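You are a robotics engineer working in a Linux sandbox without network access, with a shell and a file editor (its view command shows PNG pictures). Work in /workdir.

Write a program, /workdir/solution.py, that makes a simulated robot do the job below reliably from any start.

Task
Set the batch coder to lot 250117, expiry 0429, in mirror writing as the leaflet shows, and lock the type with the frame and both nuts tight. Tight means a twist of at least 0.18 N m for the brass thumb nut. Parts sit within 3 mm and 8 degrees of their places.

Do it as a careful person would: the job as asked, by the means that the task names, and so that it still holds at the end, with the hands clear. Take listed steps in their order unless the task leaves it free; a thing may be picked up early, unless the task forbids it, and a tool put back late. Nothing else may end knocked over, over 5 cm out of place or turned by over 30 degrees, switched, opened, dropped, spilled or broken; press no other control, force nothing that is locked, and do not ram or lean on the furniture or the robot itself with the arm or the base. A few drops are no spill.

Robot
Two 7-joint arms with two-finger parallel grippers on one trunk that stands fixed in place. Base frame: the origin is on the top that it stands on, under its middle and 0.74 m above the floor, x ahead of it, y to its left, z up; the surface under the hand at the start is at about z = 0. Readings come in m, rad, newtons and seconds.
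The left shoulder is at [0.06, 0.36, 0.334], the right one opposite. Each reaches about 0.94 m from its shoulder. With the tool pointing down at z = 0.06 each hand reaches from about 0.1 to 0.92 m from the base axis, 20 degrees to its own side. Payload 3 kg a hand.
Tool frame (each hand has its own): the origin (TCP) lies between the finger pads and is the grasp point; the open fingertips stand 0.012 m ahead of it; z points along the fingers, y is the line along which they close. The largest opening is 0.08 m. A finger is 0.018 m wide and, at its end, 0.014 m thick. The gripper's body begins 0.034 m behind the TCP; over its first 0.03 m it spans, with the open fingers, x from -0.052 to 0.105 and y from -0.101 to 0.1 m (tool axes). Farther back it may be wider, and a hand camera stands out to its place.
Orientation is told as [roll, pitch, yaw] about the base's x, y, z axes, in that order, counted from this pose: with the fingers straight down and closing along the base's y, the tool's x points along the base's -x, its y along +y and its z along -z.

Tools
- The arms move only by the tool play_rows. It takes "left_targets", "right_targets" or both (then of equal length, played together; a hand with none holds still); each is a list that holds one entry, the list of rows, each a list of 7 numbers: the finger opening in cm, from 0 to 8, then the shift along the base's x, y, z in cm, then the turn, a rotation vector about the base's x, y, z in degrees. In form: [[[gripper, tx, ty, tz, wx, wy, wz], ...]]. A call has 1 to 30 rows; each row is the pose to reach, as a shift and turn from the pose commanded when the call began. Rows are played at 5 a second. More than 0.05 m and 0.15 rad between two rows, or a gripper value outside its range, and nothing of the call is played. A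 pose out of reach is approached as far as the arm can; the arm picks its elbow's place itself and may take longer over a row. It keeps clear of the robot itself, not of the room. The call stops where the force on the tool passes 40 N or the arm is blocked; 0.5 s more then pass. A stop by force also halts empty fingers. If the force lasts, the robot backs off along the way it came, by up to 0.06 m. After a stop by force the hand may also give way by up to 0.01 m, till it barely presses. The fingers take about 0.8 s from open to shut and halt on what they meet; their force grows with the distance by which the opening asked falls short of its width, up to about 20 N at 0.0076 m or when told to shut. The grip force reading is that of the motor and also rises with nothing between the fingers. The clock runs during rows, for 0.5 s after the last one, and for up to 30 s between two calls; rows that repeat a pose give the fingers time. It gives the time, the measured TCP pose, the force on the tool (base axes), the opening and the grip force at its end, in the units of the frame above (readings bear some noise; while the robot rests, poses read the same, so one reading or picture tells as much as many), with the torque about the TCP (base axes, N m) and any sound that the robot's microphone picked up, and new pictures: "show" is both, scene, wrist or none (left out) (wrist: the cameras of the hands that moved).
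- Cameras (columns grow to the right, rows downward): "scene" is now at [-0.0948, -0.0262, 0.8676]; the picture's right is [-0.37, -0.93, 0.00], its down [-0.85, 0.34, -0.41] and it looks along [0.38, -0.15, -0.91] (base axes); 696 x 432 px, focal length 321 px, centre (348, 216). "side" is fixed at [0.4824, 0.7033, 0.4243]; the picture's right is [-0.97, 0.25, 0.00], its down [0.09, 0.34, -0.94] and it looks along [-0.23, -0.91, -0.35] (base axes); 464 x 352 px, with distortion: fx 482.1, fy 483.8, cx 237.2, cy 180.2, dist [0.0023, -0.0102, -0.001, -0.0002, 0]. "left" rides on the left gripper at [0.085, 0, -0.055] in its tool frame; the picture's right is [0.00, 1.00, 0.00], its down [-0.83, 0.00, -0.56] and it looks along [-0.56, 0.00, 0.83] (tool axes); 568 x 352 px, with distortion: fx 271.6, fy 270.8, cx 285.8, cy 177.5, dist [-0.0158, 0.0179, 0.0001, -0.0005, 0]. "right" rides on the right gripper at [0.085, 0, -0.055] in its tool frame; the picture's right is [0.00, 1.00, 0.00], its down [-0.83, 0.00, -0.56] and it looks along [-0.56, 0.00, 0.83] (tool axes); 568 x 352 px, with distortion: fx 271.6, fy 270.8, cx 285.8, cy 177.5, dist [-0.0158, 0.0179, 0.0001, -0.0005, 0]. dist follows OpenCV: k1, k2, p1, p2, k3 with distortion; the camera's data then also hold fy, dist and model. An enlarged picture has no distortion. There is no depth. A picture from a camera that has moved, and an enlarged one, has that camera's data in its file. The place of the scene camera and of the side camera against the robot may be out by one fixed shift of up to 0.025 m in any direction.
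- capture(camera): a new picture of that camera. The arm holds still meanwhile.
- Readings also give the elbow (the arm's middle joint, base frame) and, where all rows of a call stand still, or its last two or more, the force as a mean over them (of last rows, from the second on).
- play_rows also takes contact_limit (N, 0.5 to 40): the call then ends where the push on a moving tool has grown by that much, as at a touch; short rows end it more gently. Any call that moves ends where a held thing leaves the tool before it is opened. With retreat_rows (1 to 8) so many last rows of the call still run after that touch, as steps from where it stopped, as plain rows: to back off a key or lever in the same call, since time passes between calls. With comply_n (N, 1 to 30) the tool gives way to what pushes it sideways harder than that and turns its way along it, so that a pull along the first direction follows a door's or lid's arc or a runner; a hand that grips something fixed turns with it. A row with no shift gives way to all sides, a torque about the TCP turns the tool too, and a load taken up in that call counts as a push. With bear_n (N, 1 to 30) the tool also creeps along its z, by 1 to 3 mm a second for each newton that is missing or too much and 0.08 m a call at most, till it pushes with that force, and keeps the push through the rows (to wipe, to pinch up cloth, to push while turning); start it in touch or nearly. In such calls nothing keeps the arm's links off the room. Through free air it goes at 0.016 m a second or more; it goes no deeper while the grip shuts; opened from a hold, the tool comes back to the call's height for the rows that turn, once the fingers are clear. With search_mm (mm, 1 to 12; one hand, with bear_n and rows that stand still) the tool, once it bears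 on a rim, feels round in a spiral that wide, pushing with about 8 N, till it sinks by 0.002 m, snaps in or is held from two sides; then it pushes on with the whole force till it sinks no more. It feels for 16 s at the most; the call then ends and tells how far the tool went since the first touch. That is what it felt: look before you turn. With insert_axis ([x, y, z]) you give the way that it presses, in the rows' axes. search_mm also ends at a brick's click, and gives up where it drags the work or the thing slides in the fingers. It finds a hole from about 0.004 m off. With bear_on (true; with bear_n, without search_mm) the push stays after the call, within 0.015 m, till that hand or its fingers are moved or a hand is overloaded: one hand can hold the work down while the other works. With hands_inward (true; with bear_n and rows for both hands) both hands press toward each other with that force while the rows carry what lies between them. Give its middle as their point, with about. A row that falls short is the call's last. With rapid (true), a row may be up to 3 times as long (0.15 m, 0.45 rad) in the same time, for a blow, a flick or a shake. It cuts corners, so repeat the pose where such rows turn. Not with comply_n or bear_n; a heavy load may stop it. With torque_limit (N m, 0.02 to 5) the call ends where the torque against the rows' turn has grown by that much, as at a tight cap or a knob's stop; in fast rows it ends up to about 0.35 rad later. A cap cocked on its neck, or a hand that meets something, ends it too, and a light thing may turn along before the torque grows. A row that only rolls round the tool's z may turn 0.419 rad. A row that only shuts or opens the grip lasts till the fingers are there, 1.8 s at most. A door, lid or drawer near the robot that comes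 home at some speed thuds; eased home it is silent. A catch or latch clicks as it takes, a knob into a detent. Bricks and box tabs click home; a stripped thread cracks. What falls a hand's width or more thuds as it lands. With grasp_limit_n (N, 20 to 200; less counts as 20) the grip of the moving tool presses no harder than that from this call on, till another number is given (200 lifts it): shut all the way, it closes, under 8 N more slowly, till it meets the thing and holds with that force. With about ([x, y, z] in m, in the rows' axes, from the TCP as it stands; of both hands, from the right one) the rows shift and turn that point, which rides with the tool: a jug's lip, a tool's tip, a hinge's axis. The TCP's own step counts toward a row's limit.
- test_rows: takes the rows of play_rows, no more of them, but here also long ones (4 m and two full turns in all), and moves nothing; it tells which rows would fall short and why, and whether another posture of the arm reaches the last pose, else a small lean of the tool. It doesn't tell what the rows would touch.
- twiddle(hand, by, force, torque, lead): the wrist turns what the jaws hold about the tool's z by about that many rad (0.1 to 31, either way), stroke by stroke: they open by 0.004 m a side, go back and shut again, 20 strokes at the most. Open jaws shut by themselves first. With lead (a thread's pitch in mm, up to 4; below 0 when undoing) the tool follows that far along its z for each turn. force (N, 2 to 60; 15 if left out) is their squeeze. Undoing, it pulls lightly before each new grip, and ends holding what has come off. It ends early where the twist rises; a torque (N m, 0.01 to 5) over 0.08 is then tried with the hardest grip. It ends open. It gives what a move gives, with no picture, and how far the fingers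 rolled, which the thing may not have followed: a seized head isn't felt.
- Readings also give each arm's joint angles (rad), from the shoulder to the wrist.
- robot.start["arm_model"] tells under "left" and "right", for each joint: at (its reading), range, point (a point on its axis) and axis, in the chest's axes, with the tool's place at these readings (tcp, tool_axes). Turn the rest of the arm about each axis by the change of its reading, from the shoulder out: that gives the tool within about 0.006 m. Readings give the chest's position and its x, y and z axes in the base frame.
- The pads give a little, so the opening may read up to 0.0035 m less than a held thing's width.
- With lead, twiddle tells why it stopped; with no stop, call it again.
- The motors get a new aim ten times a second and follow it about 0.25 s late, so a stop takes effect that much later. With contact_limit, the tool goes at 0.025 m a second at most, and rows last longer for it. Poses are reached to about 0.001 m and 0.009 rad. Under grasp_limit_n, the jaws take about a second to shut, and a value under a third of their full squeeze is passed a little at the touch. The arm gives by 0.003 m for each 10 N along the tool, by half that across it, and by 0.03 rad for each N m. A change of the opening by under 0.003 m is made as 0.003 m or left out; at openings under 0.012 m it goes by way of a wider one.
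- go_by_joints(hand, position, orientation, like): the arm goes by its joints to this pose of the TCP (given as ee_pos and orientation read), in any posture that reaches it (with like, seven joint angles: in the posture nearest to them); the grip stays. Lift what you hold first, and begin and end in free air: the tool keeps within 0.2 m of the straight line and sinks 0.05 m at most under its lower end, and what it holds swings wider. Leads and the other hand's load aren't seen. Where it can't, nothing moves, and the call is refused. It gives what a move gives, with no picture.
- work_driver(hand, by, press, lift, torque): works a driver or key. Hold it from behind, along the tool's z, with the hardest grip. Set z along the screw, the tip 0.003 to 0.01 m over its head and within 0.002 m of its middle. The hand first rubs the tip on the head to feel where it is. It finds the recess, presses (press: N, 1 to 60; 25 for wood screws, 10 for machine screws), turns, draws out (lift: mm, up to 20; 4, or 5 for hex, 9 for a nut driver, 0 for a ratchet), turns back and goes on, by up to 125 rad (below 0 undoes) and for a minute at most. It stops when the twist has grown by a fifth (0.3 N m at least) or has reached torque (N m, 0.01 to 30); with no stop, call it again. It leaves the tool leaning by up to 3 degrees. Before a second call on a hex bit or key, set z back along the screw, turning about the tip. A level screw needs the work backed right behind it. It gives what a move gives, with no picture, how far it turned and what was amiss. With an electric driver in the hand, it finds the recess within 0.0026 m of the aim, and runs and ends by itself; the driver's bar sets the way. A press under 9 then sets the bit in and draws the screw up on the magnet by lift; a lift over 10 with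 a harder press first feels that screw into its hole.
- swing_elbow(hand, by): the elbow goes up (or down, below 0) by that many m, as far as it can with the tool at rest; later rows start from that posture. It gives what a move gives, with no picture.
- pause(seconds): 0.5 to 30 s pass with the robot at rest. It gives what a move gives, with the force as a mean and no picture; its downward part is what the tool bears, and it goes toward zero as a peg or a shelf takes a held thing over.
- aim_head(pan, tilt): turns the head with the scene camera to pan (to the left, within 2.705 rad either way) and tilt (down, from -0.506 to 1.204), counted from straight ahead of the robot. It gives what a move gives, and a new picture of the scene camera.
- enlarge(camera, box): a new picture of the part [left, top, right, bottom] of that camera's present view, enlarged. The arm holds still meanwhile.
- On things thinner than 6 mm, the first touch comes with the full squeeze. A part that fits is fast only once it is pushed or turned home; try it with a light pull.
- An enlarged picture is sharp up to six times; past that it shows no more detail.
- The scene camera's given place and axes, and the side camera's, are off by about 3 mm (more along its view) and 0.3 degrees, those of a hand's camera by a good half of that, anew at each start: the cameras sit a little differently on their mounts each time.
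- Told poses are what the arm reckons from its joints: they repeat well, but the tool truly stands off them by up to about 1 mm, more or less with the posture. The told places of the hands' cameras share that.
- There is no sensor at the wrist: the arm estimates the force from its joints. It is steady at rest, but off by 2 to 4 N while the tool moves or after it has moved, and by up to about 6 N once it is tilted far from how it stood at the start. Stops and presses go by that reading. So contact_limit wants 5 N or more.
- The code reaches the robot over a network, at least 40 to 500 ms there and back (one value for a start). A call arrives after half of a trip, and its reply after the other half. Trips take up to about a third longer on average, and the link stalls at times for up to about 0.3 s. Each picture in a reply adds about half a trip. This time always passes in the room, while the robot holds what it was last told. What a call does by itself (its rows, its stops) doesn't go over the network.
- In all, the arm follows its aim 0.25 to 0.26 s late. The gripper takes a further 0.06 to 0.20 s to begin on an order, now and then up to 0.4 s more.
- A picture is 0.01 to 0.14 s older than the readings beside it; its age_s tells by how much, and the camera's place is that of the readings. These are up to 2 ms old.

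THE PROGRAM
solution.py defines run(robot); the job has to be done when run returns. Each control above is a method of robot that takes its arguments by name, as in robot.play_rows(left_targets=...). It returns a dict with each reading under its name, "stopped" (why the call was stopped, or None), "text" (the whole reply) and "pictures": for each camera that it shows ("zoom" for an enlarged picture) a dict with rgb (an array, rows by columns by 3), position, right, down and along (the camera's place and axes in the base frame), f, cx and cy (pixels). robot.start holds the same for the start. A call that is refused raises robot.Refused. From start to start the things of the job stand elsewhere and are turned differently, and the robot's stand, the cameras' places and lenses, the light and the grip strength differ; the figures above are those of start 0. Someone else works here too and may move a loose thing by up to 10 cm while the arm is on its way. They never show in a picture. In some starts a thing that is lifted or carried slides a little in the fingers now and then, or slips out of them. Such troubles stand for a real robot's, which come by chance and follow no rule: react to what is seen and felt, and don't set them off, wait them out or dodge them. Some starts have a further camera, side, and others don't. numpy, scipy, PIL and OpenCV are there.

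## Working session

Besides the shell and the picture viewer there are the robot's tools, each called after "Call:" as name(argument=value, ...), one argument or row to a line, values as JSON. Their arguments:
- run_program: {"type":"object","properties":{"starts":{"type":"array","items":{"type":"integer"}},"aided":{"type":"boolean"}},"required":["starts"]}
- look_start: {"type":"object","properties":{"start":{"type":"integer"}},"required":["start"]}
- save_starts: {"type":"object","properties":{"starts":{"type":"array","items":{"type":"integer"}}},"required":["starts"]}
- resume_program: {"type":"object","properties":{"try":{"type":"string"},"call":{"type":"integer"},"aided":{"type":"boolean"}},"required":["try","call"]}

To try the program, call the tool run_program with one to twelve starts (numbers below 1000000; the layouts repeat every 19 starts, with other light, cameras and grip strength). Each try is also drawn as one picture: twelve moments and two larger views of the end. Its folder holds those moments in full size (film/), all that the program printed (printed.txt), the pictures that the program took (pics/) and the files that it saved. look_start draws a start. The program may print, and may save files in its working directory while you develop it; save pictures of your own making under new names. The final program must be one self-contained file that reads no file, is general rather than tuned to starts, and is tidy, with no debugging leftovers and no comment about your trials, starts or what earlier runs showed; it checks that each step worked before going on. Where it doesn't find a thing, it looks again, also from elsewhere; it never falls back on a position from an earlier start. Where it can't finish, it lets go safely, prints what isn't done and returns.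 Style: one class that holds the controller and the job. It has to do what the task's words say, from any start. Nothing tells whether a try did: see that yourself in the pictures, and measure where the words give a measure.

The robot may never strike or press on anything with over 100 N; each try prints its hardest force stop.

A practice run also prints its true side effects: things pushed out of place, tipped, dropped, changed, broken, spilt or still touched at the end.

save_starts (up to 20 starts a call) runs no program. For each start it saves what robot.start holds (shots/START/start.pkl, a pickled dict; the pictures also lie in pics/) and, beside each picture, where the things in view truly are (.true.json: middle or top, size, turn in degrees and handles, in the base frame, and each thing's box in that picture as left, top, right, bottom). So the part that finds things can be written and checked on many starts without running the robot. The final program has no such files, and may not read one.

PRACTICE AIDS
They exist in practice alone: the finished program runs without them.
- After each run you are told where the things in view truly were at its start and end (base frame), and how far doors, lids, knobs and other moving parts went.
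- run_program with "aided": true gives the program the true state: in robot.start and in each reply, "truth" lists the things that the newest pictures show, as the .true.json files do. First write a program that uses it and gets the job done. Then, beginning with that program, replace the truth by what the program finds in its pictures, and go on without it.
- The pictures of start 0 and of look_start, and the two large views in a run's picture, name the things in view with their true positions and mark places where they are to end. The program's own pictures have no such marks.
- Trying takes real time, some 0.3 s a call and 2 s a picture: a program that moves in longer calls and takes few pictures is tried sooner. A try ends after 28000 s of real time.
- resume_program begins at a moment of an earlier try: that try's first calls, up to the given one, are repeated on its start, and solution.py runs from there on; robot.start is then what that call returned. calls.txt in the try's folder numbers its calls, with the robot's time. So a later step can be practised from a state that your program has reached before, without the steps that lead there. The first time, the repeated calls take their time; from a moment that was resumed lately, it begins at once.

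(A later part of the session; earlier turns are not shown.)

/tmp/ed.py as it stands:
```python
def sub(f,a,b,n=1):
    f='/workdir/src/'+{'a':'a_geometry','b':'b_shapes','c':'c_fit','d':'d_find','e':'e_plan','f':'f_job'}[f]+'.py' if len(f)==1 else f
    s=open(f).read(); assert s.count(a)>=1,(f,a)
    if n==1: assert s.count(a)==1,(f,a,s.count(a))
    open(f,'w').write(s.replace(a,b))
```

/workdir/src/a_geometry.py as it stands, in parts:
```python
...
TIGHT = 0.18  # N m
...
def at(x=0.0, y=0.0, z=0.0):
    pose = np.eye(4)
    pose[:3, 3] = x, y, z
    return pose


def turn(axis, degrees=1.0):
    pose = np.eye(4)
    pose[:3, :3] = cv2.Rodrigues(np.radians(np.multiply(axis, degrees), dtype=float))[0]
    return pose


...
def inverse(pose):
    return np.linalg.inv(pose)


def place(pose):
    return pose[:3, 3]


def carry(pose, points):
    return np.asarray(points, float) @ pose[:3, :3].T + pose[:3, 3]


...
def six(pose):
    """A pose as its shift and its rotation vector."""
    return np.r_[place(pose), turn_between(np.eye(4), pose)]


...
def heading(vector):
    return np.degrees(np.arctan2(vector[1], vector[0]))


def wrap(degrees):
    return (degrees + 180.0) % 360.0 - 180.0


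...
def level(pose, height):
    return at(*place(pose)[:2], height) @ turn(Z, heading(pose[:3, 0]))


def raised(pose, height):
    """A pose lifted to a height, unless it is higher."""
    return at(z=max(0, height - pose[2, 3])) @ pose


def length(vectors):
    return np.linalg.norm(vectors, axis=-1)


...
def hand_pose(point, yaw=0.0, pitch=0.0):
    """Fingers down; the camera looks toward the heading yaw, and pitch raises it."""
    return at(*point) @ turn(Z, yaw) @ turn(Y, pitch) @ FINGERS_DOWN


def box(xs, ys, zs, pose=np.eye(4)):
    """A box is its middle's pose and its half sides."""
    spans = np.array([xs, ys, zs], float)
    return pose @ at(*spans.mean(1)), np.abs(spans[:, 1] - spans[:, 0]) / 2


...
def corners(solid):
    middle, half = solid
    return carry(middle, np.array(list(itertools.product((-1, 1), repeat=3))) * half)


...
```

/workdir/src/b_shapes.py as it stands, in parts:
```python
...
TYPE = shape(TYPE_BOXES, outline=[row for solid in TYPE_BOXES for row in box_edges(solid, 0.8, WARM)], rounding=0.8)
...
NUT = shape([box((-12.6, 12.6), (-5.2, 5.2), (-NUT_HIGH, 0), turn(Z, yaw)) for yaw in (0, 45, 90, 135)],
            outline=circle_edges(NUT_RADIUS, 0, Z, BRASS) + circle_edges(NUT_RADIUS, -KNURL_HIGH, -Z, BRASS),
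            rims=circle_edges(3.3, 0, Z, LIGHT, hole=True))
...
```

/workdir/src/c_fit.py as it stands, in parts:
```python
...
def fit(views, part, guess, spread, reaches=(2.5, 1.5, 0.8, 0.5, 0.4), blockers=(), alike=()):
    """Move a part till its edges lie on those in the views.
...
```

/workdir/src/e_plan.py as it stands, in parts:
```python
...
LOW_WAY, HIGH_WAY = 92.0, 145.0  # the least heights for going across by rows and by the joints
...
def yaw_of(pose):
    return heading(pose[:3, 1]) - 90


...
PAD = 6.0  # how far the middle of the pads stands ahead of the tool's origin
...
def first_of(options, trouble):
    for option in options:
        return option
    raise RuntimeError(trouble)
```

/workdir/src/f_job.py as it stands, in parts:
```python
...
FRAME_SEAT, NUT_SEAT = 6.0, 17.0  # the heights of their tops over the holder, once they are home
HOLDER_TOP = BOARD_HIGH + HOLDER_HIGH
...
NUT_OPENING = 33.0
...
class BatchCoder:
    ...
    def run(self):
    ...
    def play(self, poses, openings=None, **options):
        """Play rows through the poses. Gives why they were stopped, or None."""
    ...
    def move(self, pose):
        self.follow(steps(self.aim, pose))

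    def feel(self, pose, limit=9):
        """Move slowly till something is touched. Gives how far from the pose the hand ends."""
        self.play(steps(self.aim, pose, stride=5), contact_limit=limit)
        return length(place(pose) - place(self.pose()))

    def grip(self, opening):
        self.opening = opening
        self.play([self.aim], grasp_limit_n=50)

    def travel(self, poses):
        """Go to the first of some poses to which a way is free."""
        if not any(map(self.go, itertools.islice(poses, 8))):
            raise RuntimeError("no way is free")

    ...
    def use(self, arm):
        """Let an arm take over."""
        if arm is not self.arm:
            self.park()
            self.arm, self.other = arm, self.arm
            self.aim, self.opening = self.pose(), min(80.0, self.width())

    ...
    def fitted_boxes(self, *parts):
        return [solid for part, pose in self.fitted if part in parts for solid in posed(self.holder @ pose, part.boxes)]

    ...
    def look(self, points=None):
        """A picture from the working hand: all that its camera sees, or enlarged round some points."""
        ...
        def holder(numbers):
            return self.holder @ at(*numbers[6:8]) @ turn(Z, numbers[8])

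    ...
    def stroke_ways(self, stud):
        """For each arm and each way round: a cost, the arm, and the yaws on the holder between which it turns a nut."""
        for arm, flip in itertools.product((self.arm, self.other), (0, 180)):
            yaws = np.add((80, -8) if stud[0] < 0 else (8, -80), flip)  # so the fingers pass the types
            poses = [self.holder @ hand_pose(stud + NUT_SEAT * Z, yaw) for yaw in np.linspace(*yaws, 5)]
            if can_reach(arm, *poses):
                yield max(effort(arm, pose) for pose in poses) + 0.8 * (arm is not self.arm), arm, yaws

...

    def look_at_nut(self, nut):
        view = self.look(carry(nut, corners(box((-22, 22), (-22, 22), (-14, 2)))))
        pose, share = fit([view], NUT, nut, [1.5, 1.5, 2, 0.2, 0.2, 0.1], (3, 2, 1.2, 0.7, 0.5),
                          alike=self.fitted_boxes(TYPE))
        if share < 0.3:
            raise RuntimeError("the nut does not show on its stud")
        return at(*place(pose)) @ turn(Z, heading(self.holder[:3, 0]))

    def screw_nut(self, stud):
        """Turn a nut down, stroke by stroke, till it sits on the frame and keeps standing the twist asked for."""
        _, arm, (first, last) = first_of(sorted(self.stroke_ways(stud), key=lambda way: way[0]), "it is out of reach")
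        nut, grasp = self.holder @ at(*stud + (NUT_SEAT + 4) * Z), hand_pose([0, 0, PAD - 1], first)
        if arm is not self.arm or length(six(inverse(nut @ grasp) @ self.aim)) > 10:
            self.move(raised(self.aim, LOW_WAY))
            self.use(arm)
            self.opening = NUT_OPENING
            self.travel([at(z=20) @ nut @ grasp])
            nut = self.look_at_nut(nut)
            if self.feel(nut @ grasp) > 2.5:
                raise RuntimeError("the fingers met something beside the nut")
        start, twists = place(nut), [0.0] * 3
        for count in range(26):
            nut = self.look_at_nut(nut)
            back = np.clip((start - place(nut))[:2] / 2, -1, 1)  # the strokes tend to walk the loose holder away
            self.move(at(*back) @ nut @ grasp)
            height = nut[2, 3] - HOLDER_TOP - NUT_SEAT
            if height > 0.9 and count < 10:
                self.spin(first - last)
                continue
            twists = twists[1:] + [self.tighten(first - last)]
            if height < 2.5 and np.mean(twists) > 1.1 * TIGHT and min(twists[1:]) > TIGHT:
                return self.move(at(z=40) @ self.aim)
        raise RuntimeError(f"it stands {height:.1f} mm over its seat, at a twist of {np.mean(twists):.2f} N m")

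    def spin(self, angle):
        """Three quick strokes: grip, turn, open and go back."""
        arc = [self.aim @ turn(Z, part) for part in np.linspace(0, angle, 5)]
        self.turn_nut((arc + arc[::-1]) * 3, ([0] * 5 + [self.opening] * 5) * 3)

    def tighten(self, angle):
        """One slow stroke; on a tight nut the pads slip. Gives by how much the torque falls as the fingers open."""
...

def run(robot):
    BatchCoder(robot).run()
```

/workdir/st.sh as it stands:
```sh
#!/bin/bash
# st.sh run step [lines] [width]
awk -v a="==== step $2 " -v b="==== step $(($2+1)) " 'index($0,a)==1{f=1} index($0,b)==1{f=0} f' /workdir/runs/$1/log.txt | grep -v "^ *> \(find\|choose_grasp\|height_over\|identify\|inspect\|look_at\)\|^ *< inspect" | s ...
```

```bash
cd /workdir && python3 - <<'E'
exec(open('/tmp/ed.py').read())
s=open('src/f_job.py').read()
i=s.index('    def look_at_nut(self, nut):'); j=s.index('\n\ndef run(robot):')
s=s[:i]+'''    def look_at_nut(self, nut):
        """Measure a nut that is on its stud, at whatever height."""
        view = self.look(carry(nut, corners(box((-22, 22), (-22, 22), (-14, 2)))))
        guesses = [nut] + [level(nut, HOLDER_TOP + NUT_SEAT + height) for height in (0, 2, 4, 6)]
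        pose, share = max((fit([view], NUT, guess, [1.5, 1.5, 2, 0.2, 0.2, 0.1], (3, 2, 1.2, 0.7, 0.5),
                               alike=self.fitted_boxes(TYPE)) for guess in guesses), key=lambda item: item[1])
        if share < 0.45:
            raise RuntimeError("the nut does not show on its stud")
        return at(*place(pose)) @ turn(Z, heading(self.holder[:3, 0]))

    def screw_nut(self, stud):
        """Turn a nut down, stroke by stroke, till it sits on the frame and keeps standing the twist asked for."""
        _, arm, (first, last) = first_of(sorted(self.stroke_ways(stud), key=lambda way: way[0]), "it is out of reach")
        nut, grasp = self.holder @ at(*stud + (NUT_SEAT + 4) * Z), hand_pose([0, 0, PAD - 1], first)
        if arm is not self.arm or length(six(inverse(nut @ grasp) @ self.aim)) > 10:
            self.move(raised(self.aim, LOW_WAY))
            self.use(arm)
            self.opening = NUT_OPENING
            self.travel([at(z=20) @ nut @ grasp])
            nut = self.look_at_nut(nut)
            if self.feel(nut @ grasp) > 2.5:
                raise RuntimeError("the fingers met something beside the nut")
        start, stood = place(nut), []
        for count, twist_limit in zip(range(40), itertools.cycle((1.15 * TIGHT, 2.2 * TIGHT))):
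            nut = self.look_at_nut(nut)
            back = np.clip((start - place(nut))[:2] / 2, -1, 1)  # the strokes tend to walk the loose holder away
            self.move(at(*back) @ nut @ grasp)
            height = nut[2, 3] - HOLDER_TOP - NUT_SEAT
            if height > 0.9 and count < 10:
                self.spin(first - last)
            elif (rose := self.tighten(first - last, twist_limit)) or stood:
                stood.append(rose)
            if height < 2.5 and len(stood) > 7 and sum(stood[2:]) > 1:
                return self.move(at(z=40) @ self.aim)
        raise RuntimeError(f"it is not tight, and stands {height:.1f} mm over its seat")

    def spin(self, angle):
        """Three quick strokes: grip, turn, open and go back."""
        arc = [self.aim @ turn(Z, part) for part in np.linspace(0, angle, 5)]
        if self.turn_nut((arc + arc[::-1]) * 3, ([0] * 5 + [self.opening] * 5) * 3, 4 * TIGHT):
            self.grip(self.opening)

    def tighten(self, angle, twist_limit):
        """One slow stroke, in which the pads slip on a tight nut. Gives whether the twist rose to the limit."""
        start = self.aim
        rose = self.turn_nut([start @ turn(Z, part) for part in np.linspace(0, angle, 9)], 9 * [0], twist_limit)
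        back = np.linspace(0, wrap(yaw_of(self.aim) - yaw_of(start)), 5)
        self.turn_nut([self.aim @ turn(Z, part) for part in back], None, 4 * TIGHT)
        return rose

    def turn_nut(self, poses, openings, twist_limit):
        stopped = self.play(poses, openings, torque_limit=twist_limit)
        if stopped and "torque" not in stopped:
            raise RuntimeError(stopped)
        return bool(stopped)
'''+s[j:]
open('src/f_job.py','w').write(s)
E
./st.sh 035_start19 1 1,60 170 | grep -n "calibrate\|fit\|!" | head -24; echo; ./st.sh 035_start39 6 1,200 190 | grep -v "^ *\.[0-9]* [0-9.]* [lr] 1 [^g]" | head -50
```

```text
11: > calibrate left
13: fit 21 HOLDER P[303.1 -20.3 32.6] y86.5 l7.0 moved [1.46 -0.01 0.61 -7.02 -0.32 -0.05] share 0.50
17: fit 26 HOLDER P[305.8 -22.4 30.6] y86.6 l0.4 moved [-0.42 -2.84 -1.38 0.11 -0.43 0.06] share 0.96
19: fit 29 HOLDER P[304.2 -19. 30.8] y86.6 l0.5 moved [2.81 -0.95 -1.16 0.15 -0.5 -0.01] share 1.00
20: ! RuntimeError('the views of the holder disagree')
21: ! RuntimeError('the views of the holder disagree')
34: > calibrate left
36: fit 52 HOLDER P[309. -20.7 30.8] y86.6 l0.3 moved [1.53 -5.7 -1.2 0.13 -0.32 0.04] share 0.95
40: fit 57 HOLDER P[305.7 -22.4 30.6] y86.6 l0.4 moved [-0.29 -2.56 -1.42 0.11 -0.42 0.06] share 0.97
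42: fit 60 HOLDER P[304.1 -19.2 30.9] y86.5 l0.5 moved [2.75 -0.8 -1.06 0.16 -0.52 0. ] share 1.00
43: > calibrate right
48: fit 67 HOLDER P[305.8 -22. 27.1] y86.5 l0.5 moved [-2.09 0.6 -4.9 0.38 -0.34 -0.1 ] share 0.99
50: fit 70 HOLDER P[307. -20.6 27.4] y86.5 l0.1 moved [-0.56 -0.48 -4.62 0.04 -0.12 -0.07] share 1.00
52: fit 73 HOLDER P[305.4 -19.6 27. ] y86.5 l0.5 moved [0.32 1.16 -5. -0.12 -0.5 -0.11] share 0.99

==== step 6 type 5, a 1 after call 343 cpu 53 16:59:27
 < choose_grasp <move left H[458.7 235.7 17.9] y179.9 p30.0 o34 c12.9>
< find [<on its wide side None [461.2 235.7 6.2] y73 z-0 l90 g0 s1.33>,<move left H[458.7 235.7 17.9] y179.9 p30.0 o34 c12.9>]
 .345 520.0 l 14 [461.8 236. 76. ] [-0.1 0.3 0.1] F [-0.2, 0.7, -2.0] Tz 0.15 w 34.2 0.2 q3 -0.3 q7 8 
 < identify <on its wide side None [466. 235. 5.3] y-161 z-0 l91 g0 s1.12>
< choose_grasp <move left H[461.4 235. 18.2] y-0.1 p-20.0 o34 c11.6>
> pick <on its wide side None [466. 235. 5.3] y-161 z-0 l91 g0 s1.12> <move left H[461.4 235. 18.2] y-0.1 p-20.0 o34 c11.6>
 .349 523.7 l 5 [461.8 234.5 53.4] [0.1 -20. -0.4] F [-0.8, 0.9, -0.2] Tz 0.13 w 34.2 0.0 q3 -0.5 q7 28 
 .351 526.2 l 8 contac=9 [462.3 234.6 17.9] [0.1 -20. -0.4] F [-0.1, 1.4, -0.5] Tz 0.11 w 34.2 0.0 q3 -0.4 q7 30 
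 .352 527.3 l 1 grasp_=50 [462.3 234.7 18. ] [0.1 -20. -0.4] F [-0.1, 1.4, -0.3] Tz 0.12 w 21.3 24.1 q3 -0.4 q7 30 
< pick True
> put_down [P[285.5 105.6 24.1] y-90.1 l0.0] False
 .354 531.6 l 3 [462.2 234.8 144.4] [0.1 -20. -0.3] F [-0.8, 0.3, -1.9] Tz 0.03 w 21.3 23.8 q3 -1.6 q7 0 
 .refused go_by_joints it found no way there; nothing moved
 .refused go_by_joints it found no way there; nothing moved
 !go failed H[406.4 340.8 47.1] y-120.0 p-20.0
 .refused go_by_joints it found no way there; nothing moved
 .refused go_by_joints it found no way there; nothing moved
 !go failed H[406.3 355.8 47.1] y-120.0 p-20.0
 .refused go_by_joints it found no way there; nothing moved
 .refused go_by_joints it found no way there; nothing moved
 !go failed H[378.2 294. 47.1] y-150.0 p-20.0
 .refused go_by_joints it found no way there; nothing moved
 .refused go_by_joints it found no way there; nothing moved
 !go failed H[388.9 371.3 47.1] y-90.0 p-20.0
 .refused go_by_joints it found no way there; nothing moved
 .refused go_by_joints it found no way there; nothing moved
 !go failed H[388.9 386.3 47.1] y-90.0 p-20.0
 .refused go_by_joints it found no way there; nothing moved
 .refused go_by_joints it found no way there; nothing moved
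 !go failed H[376.6 280.6 47.1] y-120.0 p-20.0
 .refused go_by_joints it found no way there; nothing moved
 .refused go_by_joints it found no way there; nothing moved
 !go failed H[378.3 279. 47.1] y-150.0 p-20.0
 .refused go_by_joints it found no way there; nothing moved
 .refused go_by_joints it found no way there; nothing moved
 !go failed H[374. 356.3 47.1] y-90.0 p-20.0
 ! RuntimeError('there is no room to put it down')
> recover
 > put_down
 .refused go_by_joints it found no way there; nothing moved
 .refused go_by_joints it found no way there; nothing moved
 !go failed H[417.2 265.9 47.1] y-60.0 p-20.0
 .374 556.8 l 6 [415.7 259.9 46.9] [0.1 -20.2 29.9] F [-0.6, 0.9, 0.5] Tz 0.02 w 21.3 24.3 q3 -0.5 q7 35 
 .375 558.4 l 5 contac=7 [416.2 259.4 26.2] [-0.3 -20.2 30.5] F [-0.7, 0.1, 0.7] Tz 0.19 w 21.3 24.3 q3 -0.4 q7 39 
 > release 33.30 45
 .376 559.5 l 1 grasp_=50 [416.2 259.4 26.2] [-0.3 -20.2 30.5] F [-0.7, 0.1, 0.7] Tz 0.19 w 33.3 0.1 q3 -0.4 q7 39 
 .377 560.6 l 2 [415.8 258.9 71.3] [0. -20.1 30.2] F [0.6, 0.7, -2.8] Tz 0.08 w 33.3 0.0 q3 -0.8 q7 30 
 .378 562.0 l 2 [416.5 259.6 145. ] [-0.1 -20. 30.2] F [0.0, 1.2, -1.9] Tz -0.04 w 80.1 0.0 q3 -1.7 q7 23 
 .379 565.9 l HOP hand=left [430.4 169.6 279.6] [-0.3 25.2 -0.1] F [0.2, 0.8, -2.1] Tz 0.42 w 80.1 0.0 q3 -0.0 q7 19 
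```

```bash
cd /workdir; ls; wc -l src/*.py; cat src/e_plan.py
```

```text
__pycache__
build.py
cand.pkl
dev.py
dev_tail.py
devlib.py
geo.py
lay.py
mont.py
pics
runs
shots
showlog.py
solution.py
src
st.sh
start0
state.pkl
sv.py
v
x1.py
x2.py
x3.py
x4.py
  160 src/a_geometry.py
  140 src/b_shapes.py
   98 src/c_fit.py
  227 src/d_find.py
  285 src/e_plan.py
  678 src/f_job.py
 1588 total


# ---------------------------------------------------------------- the arms

SIDES = {"left": 1, "right": -1}
CAMERA_PLACE = 85.0, 0.0, -55.0  # on the hand
TABLE = box((-900, 900), (-900, 900), (-50, 0))
TRUNK = [box((-80, 50), (-45, 45), (0, 900))] + [box((-100, 110), (y - 50, y + 50), (0, 400)) for y in (-360, 360)]
HAND_SPOTS = [(0, 0, 0), (6, 0, -53), (102, 0, -79), (0, 72, -66), (0, -72, -66)]
HAND_BERTHS = [118, 160, 120, 136, 136]  # the robot keeps those spots of a hand so far from the columns of its arms
LOW_WAY, HIGH_WAY = 92.0, 145.0  # the least heights for going across by rows and by the joints


def bounds(left, right):
    """What an arm keeps clear of: the trunk, and walls that may stand so far to either side."""
    return TRUNK + [box((-900, 900), (y, 2 * y), (0, 1200)) for y in (left, -right)]


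def told_pose(readings, hand):
    axes = Rotation.from_euler("xyz", readings[f"{hand}_orientation"]).as_matrix().T
    return pose_of(readings[f"{hand}_ee_pos"], axes) @ FINGERS_DOWN


def arm_of(start, hand):
    model, chest = start["arm_model"][hand], pose_of(start["chest position"], start["chest axes"])
    camera = lens_of(start["pictures"][hand])
    camera.mount, camera.error, camera.tint = inverse(told_pose(start, hand)) @ camera.pose, np.eye(4), 0.0
    camera.mount[:3, 3] = CAMERA_PLACE
    bias = place(camera.pose @ inverse(camera.mount)) - place(told_pose(start, hand))
    free = max(495, abs(told_pose(start, hand)[1, 3]) + 135)
    return Record(hand=hand, side=SIDES[hand], rest=np.array(model["at"]), span=np.add(model["range"], [0.09, -0.09]),
                  points=carry(chest, np.multiply(model["point"], 1000)), axes=unit(model["axis"] @ chest[:3, :3].T),
                  tool=chest @ pose_of(model["tcp"], model["tool_axes"]), camera=camera, bias=bias,
                  bounds=bounds(free, free), barred=[])


def links(arm, joints):
    """The hand's pose at these joint angles, and a point on and the direction of each joint's axis."""
    pose, points, axes = np.eye(4), [], []
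    for point, axis, angle in zip(arm.points, arm.axes, np.degrees(joints - arm.rest)):
        points.append(carry(pose, point))
        axes.append(pose[:3, :3] @ axis)
        pose = pose @ turned_about(point, turn(axis, angle), np.eye(4))
    return pose @ arm.tool, np.array(points), np.array(axes)


def reach(arm, joints, pose, free=np.ones(7)):
    """The joint angles that give a pose with the least change of those that are free; None if none are found."""
    for _ in range(16):
        now, points, axes = links(arm, joints)
        miss = np.r_[(place(pose) - place(now)) / 1000, np.radians(turn_between(now, pose))]
        if length(miss) < 0.001:
            return joints
        rates = np.vstack([np.cross(axes, place(now) - points).T / 1000, axes.T]) * free
        change = rates.T @ np.linalg.solve(rates @ rates.T + 1e-5 * np.eye(6), miss)
        joints = joints + change / max(1, 2 * np.abs(change).max())
    return None


def leeway(arm, joints):
    """How far a posture keeps the joints off their ends (in 1/300 rad) and the links within bounds; sound above 0."""
    if joints is None:
        return -np.inf
    _, (_, _, upper, elbow, wrist, _, flange), axes = links(arm, joints)
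    spots = [upper, flange, (elbow + wrist) / 2, elbow + 55 * axes[3], elbow - 55 * axes[3],
             wrist + 72 * arm.side * axes[5], wrist - 20 * arm.side * axes[5]]
    return min(*300 * (joints - arm.span[:, 0]), *300 * (arm.span[:, 1] - joints),
               *(distance(spots, solid).min() - 58 for solid in arm.bounds))


def posture(arm, pose):
    """Sound joint angles for a pose and the air above it, with the elbow as upright as may be; else None."""
    if any(length((place(pose) - place(other)) * [1, 1, 0.1]) < near and length(turn_between(pose, other)) < near
           for near, other in enumerate(arm.barred, 3)):  # the more have failed, the wider they are shunned
        return None
    swing, turned = np.radians(-arm.side * azimuth(arm, pose)), np.radians(twist(arm, pose))
    for swivel in (0, 0.4, -0.4, 0.8, -0.8):
        joints = reach(arm, np.array([swing - swivel, 0, swivel, 2.2, 0, 1.1, turned]), pose, free=np.arange(7) != 2)
        if leeway(arm, joints) > 0 and leeway(arm, reach(arm, joints, raised(pose, HIGH_WAY))) > 0:
            return joints
    return None


def can_reach(arm, *poses):
    return all(posture(arm, pose) is not None for pose in poses)


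def stays_sound(arm, joints, poses):
    """Whether rows through the poses keep the arm as sound as it is, and leave it sound and little swivelled."""
    least = min(0, leeway(arm, joints) - 4)
    for pose in poses:
        joints = reach(arm, joints, pose)
        if leeway(arm, joints) < least:
            return False
    return leeway(arm, joints) > 0 and abs(joints[2]) < 0.6


def azimuth(arm, pose):
    return heading(carry(pose, -200 * Z) - arm.points[0])


def yaw_of(pose):
    return heading(pose[:3, 1]) - 90


def twist(arm, pose):
    """About how far the last joint is turned when the hand has this pose."""
    return (arm.side * (yaw_of(pose) - azimuth(arm, pose)) + 225) % 360 - 225


def effort(arm, pose):
    """A cost for turning the wrist nearly to its end, for working close to the shoulder, and for reaching over."""
    turned, wrist = twist(arm, pose), carry(pose, -200 * Z)
    return (max(0, turned - 100, -188 - turned) / 4 + max(0, 380 - length((wrist - arm.points[0])[:2])) / 30
            + (max(0, -arm.side * wrist[1]) / 165) ** 2)


# ---------------------------------------------------------------- ways and grasps

PAD = 6.0  # how far the middle of the pads stands ahead of the tool's origin
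PAD_SPOTS = [(x, 0, z) for x in range(-6, 7, 3) for z in range(-3, 12, 2)]
LOWEST_PITCH = -33  # any lower, and the camera meets the board


def steps(start, end, swing=0.0, stride=45.0):
    """Poses from one to another, a row apart, that turn by swing about the vertical on the way."""
    shift, tilt = place(end) - place(start), turn_between(turn(Z, swing) @ start, end)
    count = int(max(length(shift) / stride, (abs(swing) + length(tilt)) / 8)) + 1
    return [at(*share * shift) @ turned_about(
        place(start), turn(Z, swing * (share - 1)) @ turn(tilt, share) @ turn(Z, swing), start)
        for share in np.arange(1, count + 1) / count]


def least_room(poses, solids, obstacles):
    return min(clearance(posed(pose, solids), obstacles) for pose in poses)


def way_by_rows(arm, joints, start, end, solids, obstacles):
    """Up, across and down again, with room for the solids that ride with the hand; None if that cannot be."""
    swing = wrap(azimuth(arm, end) - azimuth(arm, start)) + arm.side * (twist(arm, end) - twist(arm, start))
    for height in (LOW_WAY, HIGH_WAY):
        first, last = raised(start, height), raised(end, height)
        across = steps(first, last, swing)
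        way = steps(start, first) + across + steps(last, end)
        needed = min(10, least_room([first, last], solids, obstacles) - 1)
        if least_room(across, solids, obstacles) > max(needed, 0) and stays_sound(arm, joints, way):
            return way
    return None


def way_by_joints(arm, joints, start, end, solids, obstacles):
    """The poses over start and end between which to go by the joints, and the posture to arrive in."""
    goal, ways = posture(arm, end), []
    for height in (HIGH_WAY, 200, 270, 350) if goal is not None else ():
        first, last = raised(start, height), raised(end, height)
        before, after = reach(arm, joints, first), reach(arm, goal, last)
        if before is not None and leeway(arm, after) > 0:
            swept = [links(arm, between)[0] for between in np.linspace(before, after, 26)[1:-1]]
            ways.append((least_room(swept, solids, obstacles), first, last, after))
            if ways[-1][0] > 20:
                break
    enough = 0.6 * max([0] + [way[0] for way in ways])
    return next((way[1:] for way in ways if way[0] > enough), None)


def as_rows(start, poses, openings):
    rows, last = [], np.zeros(3)
    for pose, opening in zip(poses, np.broadcast_to(openings, len(poses)).tolist()):
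        way = turn_between(start, pose)
        last = way if length(way - last) < 180 else way - 360 * unit(way)
        rows.append([opening / 10, *((place(pose) - place(start)) / 10).tolist(), *last.tolist()])
    return rows


def can_stand(arm, pose, opening, obstacles, margin=5, ground=0):
    """Whether a hand has room at a pose and reaches it; only its fingers may come near the ground."""
    standing = [solid for solid in obstacles if top_of(solid) > ground + 1]
    palm, columns = posed(pose, PALM), arm.points[0, :2] * [[[1, 1]], [[1, -1]]]
    return ((length(carry(pose, HAND_SPOTS)[:, :2] - columns) - HAND_BERTHS).min() > margin
            and clearance(posed(pose, fingers(opening)), standing) > margin and clearance(palm, obstacles) > margin + 3
            and clearance(palm, arm.bounds) > 2 and can_reach(arm, pose))


def turned_about(point, rotation, pose):
    return at(*point) @ rotation @ at(*-point) @ pose


def swung(pose, point, old, new):
    """A pose turned about a point by the least angle that takes one direction to another."""
    return turned_about(point, turn(unit(np.cross(old, new)), np.degrees(np.arccos(min(old @ new, 1)))), pose)


def settled(pose):
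    """A pose with its most upright axis set truly upright."""
    up = pose[:3, np.abs(pose[2, :3]).argmax()]
    return swung(pose, place(pose), up * np.sign(up[2]), Z)


def upright_pitch(held):
    """The pitch of the hand at which a thing that it holds so stands upright."""
    return np.degrees(np.arctan2(held[0, 2], -held[2, 2]))


def holds(thing):
    """The ways to hold a thing: the axis to close along, the point between the pads, the width there, a cost."""
    if thing.part is NUT:
        return [(carry(turn(Z, yaw), Y), -Z, 2 * NUT_RADIUS, 0) for yaw in range(0, 180, 15)]
    if thing.part is FRAME:
        return [(Y, [x, 0, 0.5], FRAME_WIDE, abs(x) / 10) for x in (0, -15, 15, -28, 28)]
    if thing.stance in ("upright", "on its head"):
        height, long = (23, BODY_LONG) if thing.stance == "upright" else (4, FOOT_LONG)
        return [(axis, height * Z + aside * np.cross(axis, Z), width, abs(aside))
                for axis, width in ((X, TYPE_WIDE), (Y, long)) for aside in (0, -4, 4, -7, 7)]
    axis, neck, foot = (Y, BODY_LONG, FOOT_LONG) if thing.stance == "on its wide side" else (X, TYPE_WIDE, TYPE_WIDE)
    options = [(axis, 19.5 * Z, neck, 0)] + [(axis, height * Z, foot, 3.5 - height / 8) for height in (13, 10, 6, 1)]
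    return options + [(Z, 0.5 * TYPE_HIGH * Z + aside * axis, TYPE_HIGH, 0.5 + abs(aside) / 3) for aside in (0, -6, 6)]


def use_of(thing, axis, point, pitch, held):
    """Whether a hand that holds a thing so can fit it, can tilt it toward upright, or can only move it."""
    if thing.part is not TYPE or thing.stance == "upright":
        return "fit" if pitch == 0 and axis is not X and (thing.part is not TYPE or point[0] == 0) else "move"
    by_its_top = point[2] > 15 and abs(upright_pitch(held)) < 65 or thing.stance == "on its head"
    return "tilt" if pitch >= 40 and by_its_top else "move"


def square_grasps(thing, outline, limit):
    """The grasps that close squarely on a thing, with the fingertips as deep as they should be, or less so."""
    pose = settled(thing.pose) if np.abs(thing.pose[2, :3]).max() > 0.998 else thing.pose
    pitches = (0,) if thing.part is FRAME else (0, -20, 20, -24, -28, -32, 30, 40, 46, 54, 58)
    top = max(thing.ground + np.ptp(outline[:, 2]), outline[:, 2].max() - 1)
    for (axis, spot, width, cost), flip, pitch in itertools.product(holds(thing), (0, 180), pitches):
        if cost + min(abs(pitch), abs(pitch - 46)) / 15 > limit:
            continue
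        point, across = carry(thing.pose, spot), pose[:3, :3] @ axis
        tool = hand_pose(point, heading(across) - 90 + flip, pitch) @ at(z=-PAD)
        tips = min(corners(solid)[:, 2].min() for solid in posed(tool, fingers(0)[:2]))
        deepest = max(tips, thing.ground + 1.3)
        for height, risk in ((deepest, 0), (top - 9, 1.5), (top - 5, 2), (top - 3.7, 6)):
            if not risk or height > deepest + 0.6:
                hand = at(z=height - tips) @ tool
                held = inverse(hand) @ swung(pose, point, across, unit(across * [1, 1, 0]))
                use = use_of(thing, axis, spot, pitch, held) if risk < 6 else "move"
                touch = np.any([distance(PAD_SPOTS, solid) == 0 for solid in posed(held, thing.part.boxes)], 0).sum()
                yield Record(use=use, pose=hand, point=point, held=held, width=width, cost=cost + risk
                             + max(0, 18 / (touch + 1) - 1) + abs(pitch - 46 * (use == "tilt")) / 15)


def grasps(thing, limit):
    """All grasps, with the fingers opened wider or less so. Fingers that close askew on a type turn it straight."""
    outline = np.vstack([corners(solid) for solid in posed(thing.pose, thing.part.boxes)])
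    for grasp in square_grasps(thing, outline, limit):
        for skew in (0, -11, 11, -22, 22) if thing.part is TYPE else (0,):
            askew = turned_about(grasp.point, turn(Z, skew), grasp.pose)
            span = 2 * np.abs((outline - grasp.point) @ askew[:3, 1]).max()
            for gap, margin, risk in ((6, 3, 0), (2.5, 1, 2), (2.5, -1, 12)):
                yield changed(grasp, pose=askew, span=span, opening=span + 2 * gap, margin=margin,
                              cost=grasp.cost + risk + abs(skew) / 8)


def ranked_grasps(thing, goals, obstacles, arms, limit=np.inf):
    """The grasps that have room and are in reach, the best first, and those of the first arm before their equals.

    goals are the poses in which the thing may be fitted; limit is the most that a grasp may cost.
    """
    options = []
    for grasp, (rank, arm) in itertools.product((g for g in grasps(thing, limit) if g.cost < limit), enumerate(arms)):
        cost, use = grasp.cost + effort(arm, grasp.pose) + rank * (0.6 + 2 * thing.looks), grasp.use
        if use == "fit":
            extra, goal = min(((effort(arm, goal @ inverse(grasp.held)), goal) for goal in goals), key=lambda o: o[0])
            options.append(changed(grasp, arm=arm, cost=cost + extra, goal=goal))
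        use = "move" if use == "fit" else use
        detour = 0 if use == "tilt" else 5.5 if thing.part is TYPE else 15
        options.append(changed(grasp, arm=arm, cost=cost + detour, use=use))
    for grasp in sorted((grasp for grasp in options if grasp.cost < limit), key=lambda grasp: grasp.cost):
        onward = [grasp.goal @ inverse(grasp.held)] if grasp.use == "fit" else []
        if (can_stand(grasp.arm, grasp.pose, grasp.opening, obstacles, grasp.margin, thing.ground)
                and can_reach(grasp.arm, *onward)):
            yield grasp


def first_of(options, trouble):
    for option in options:
        return option
    raise RuntimeError(trouble)
```

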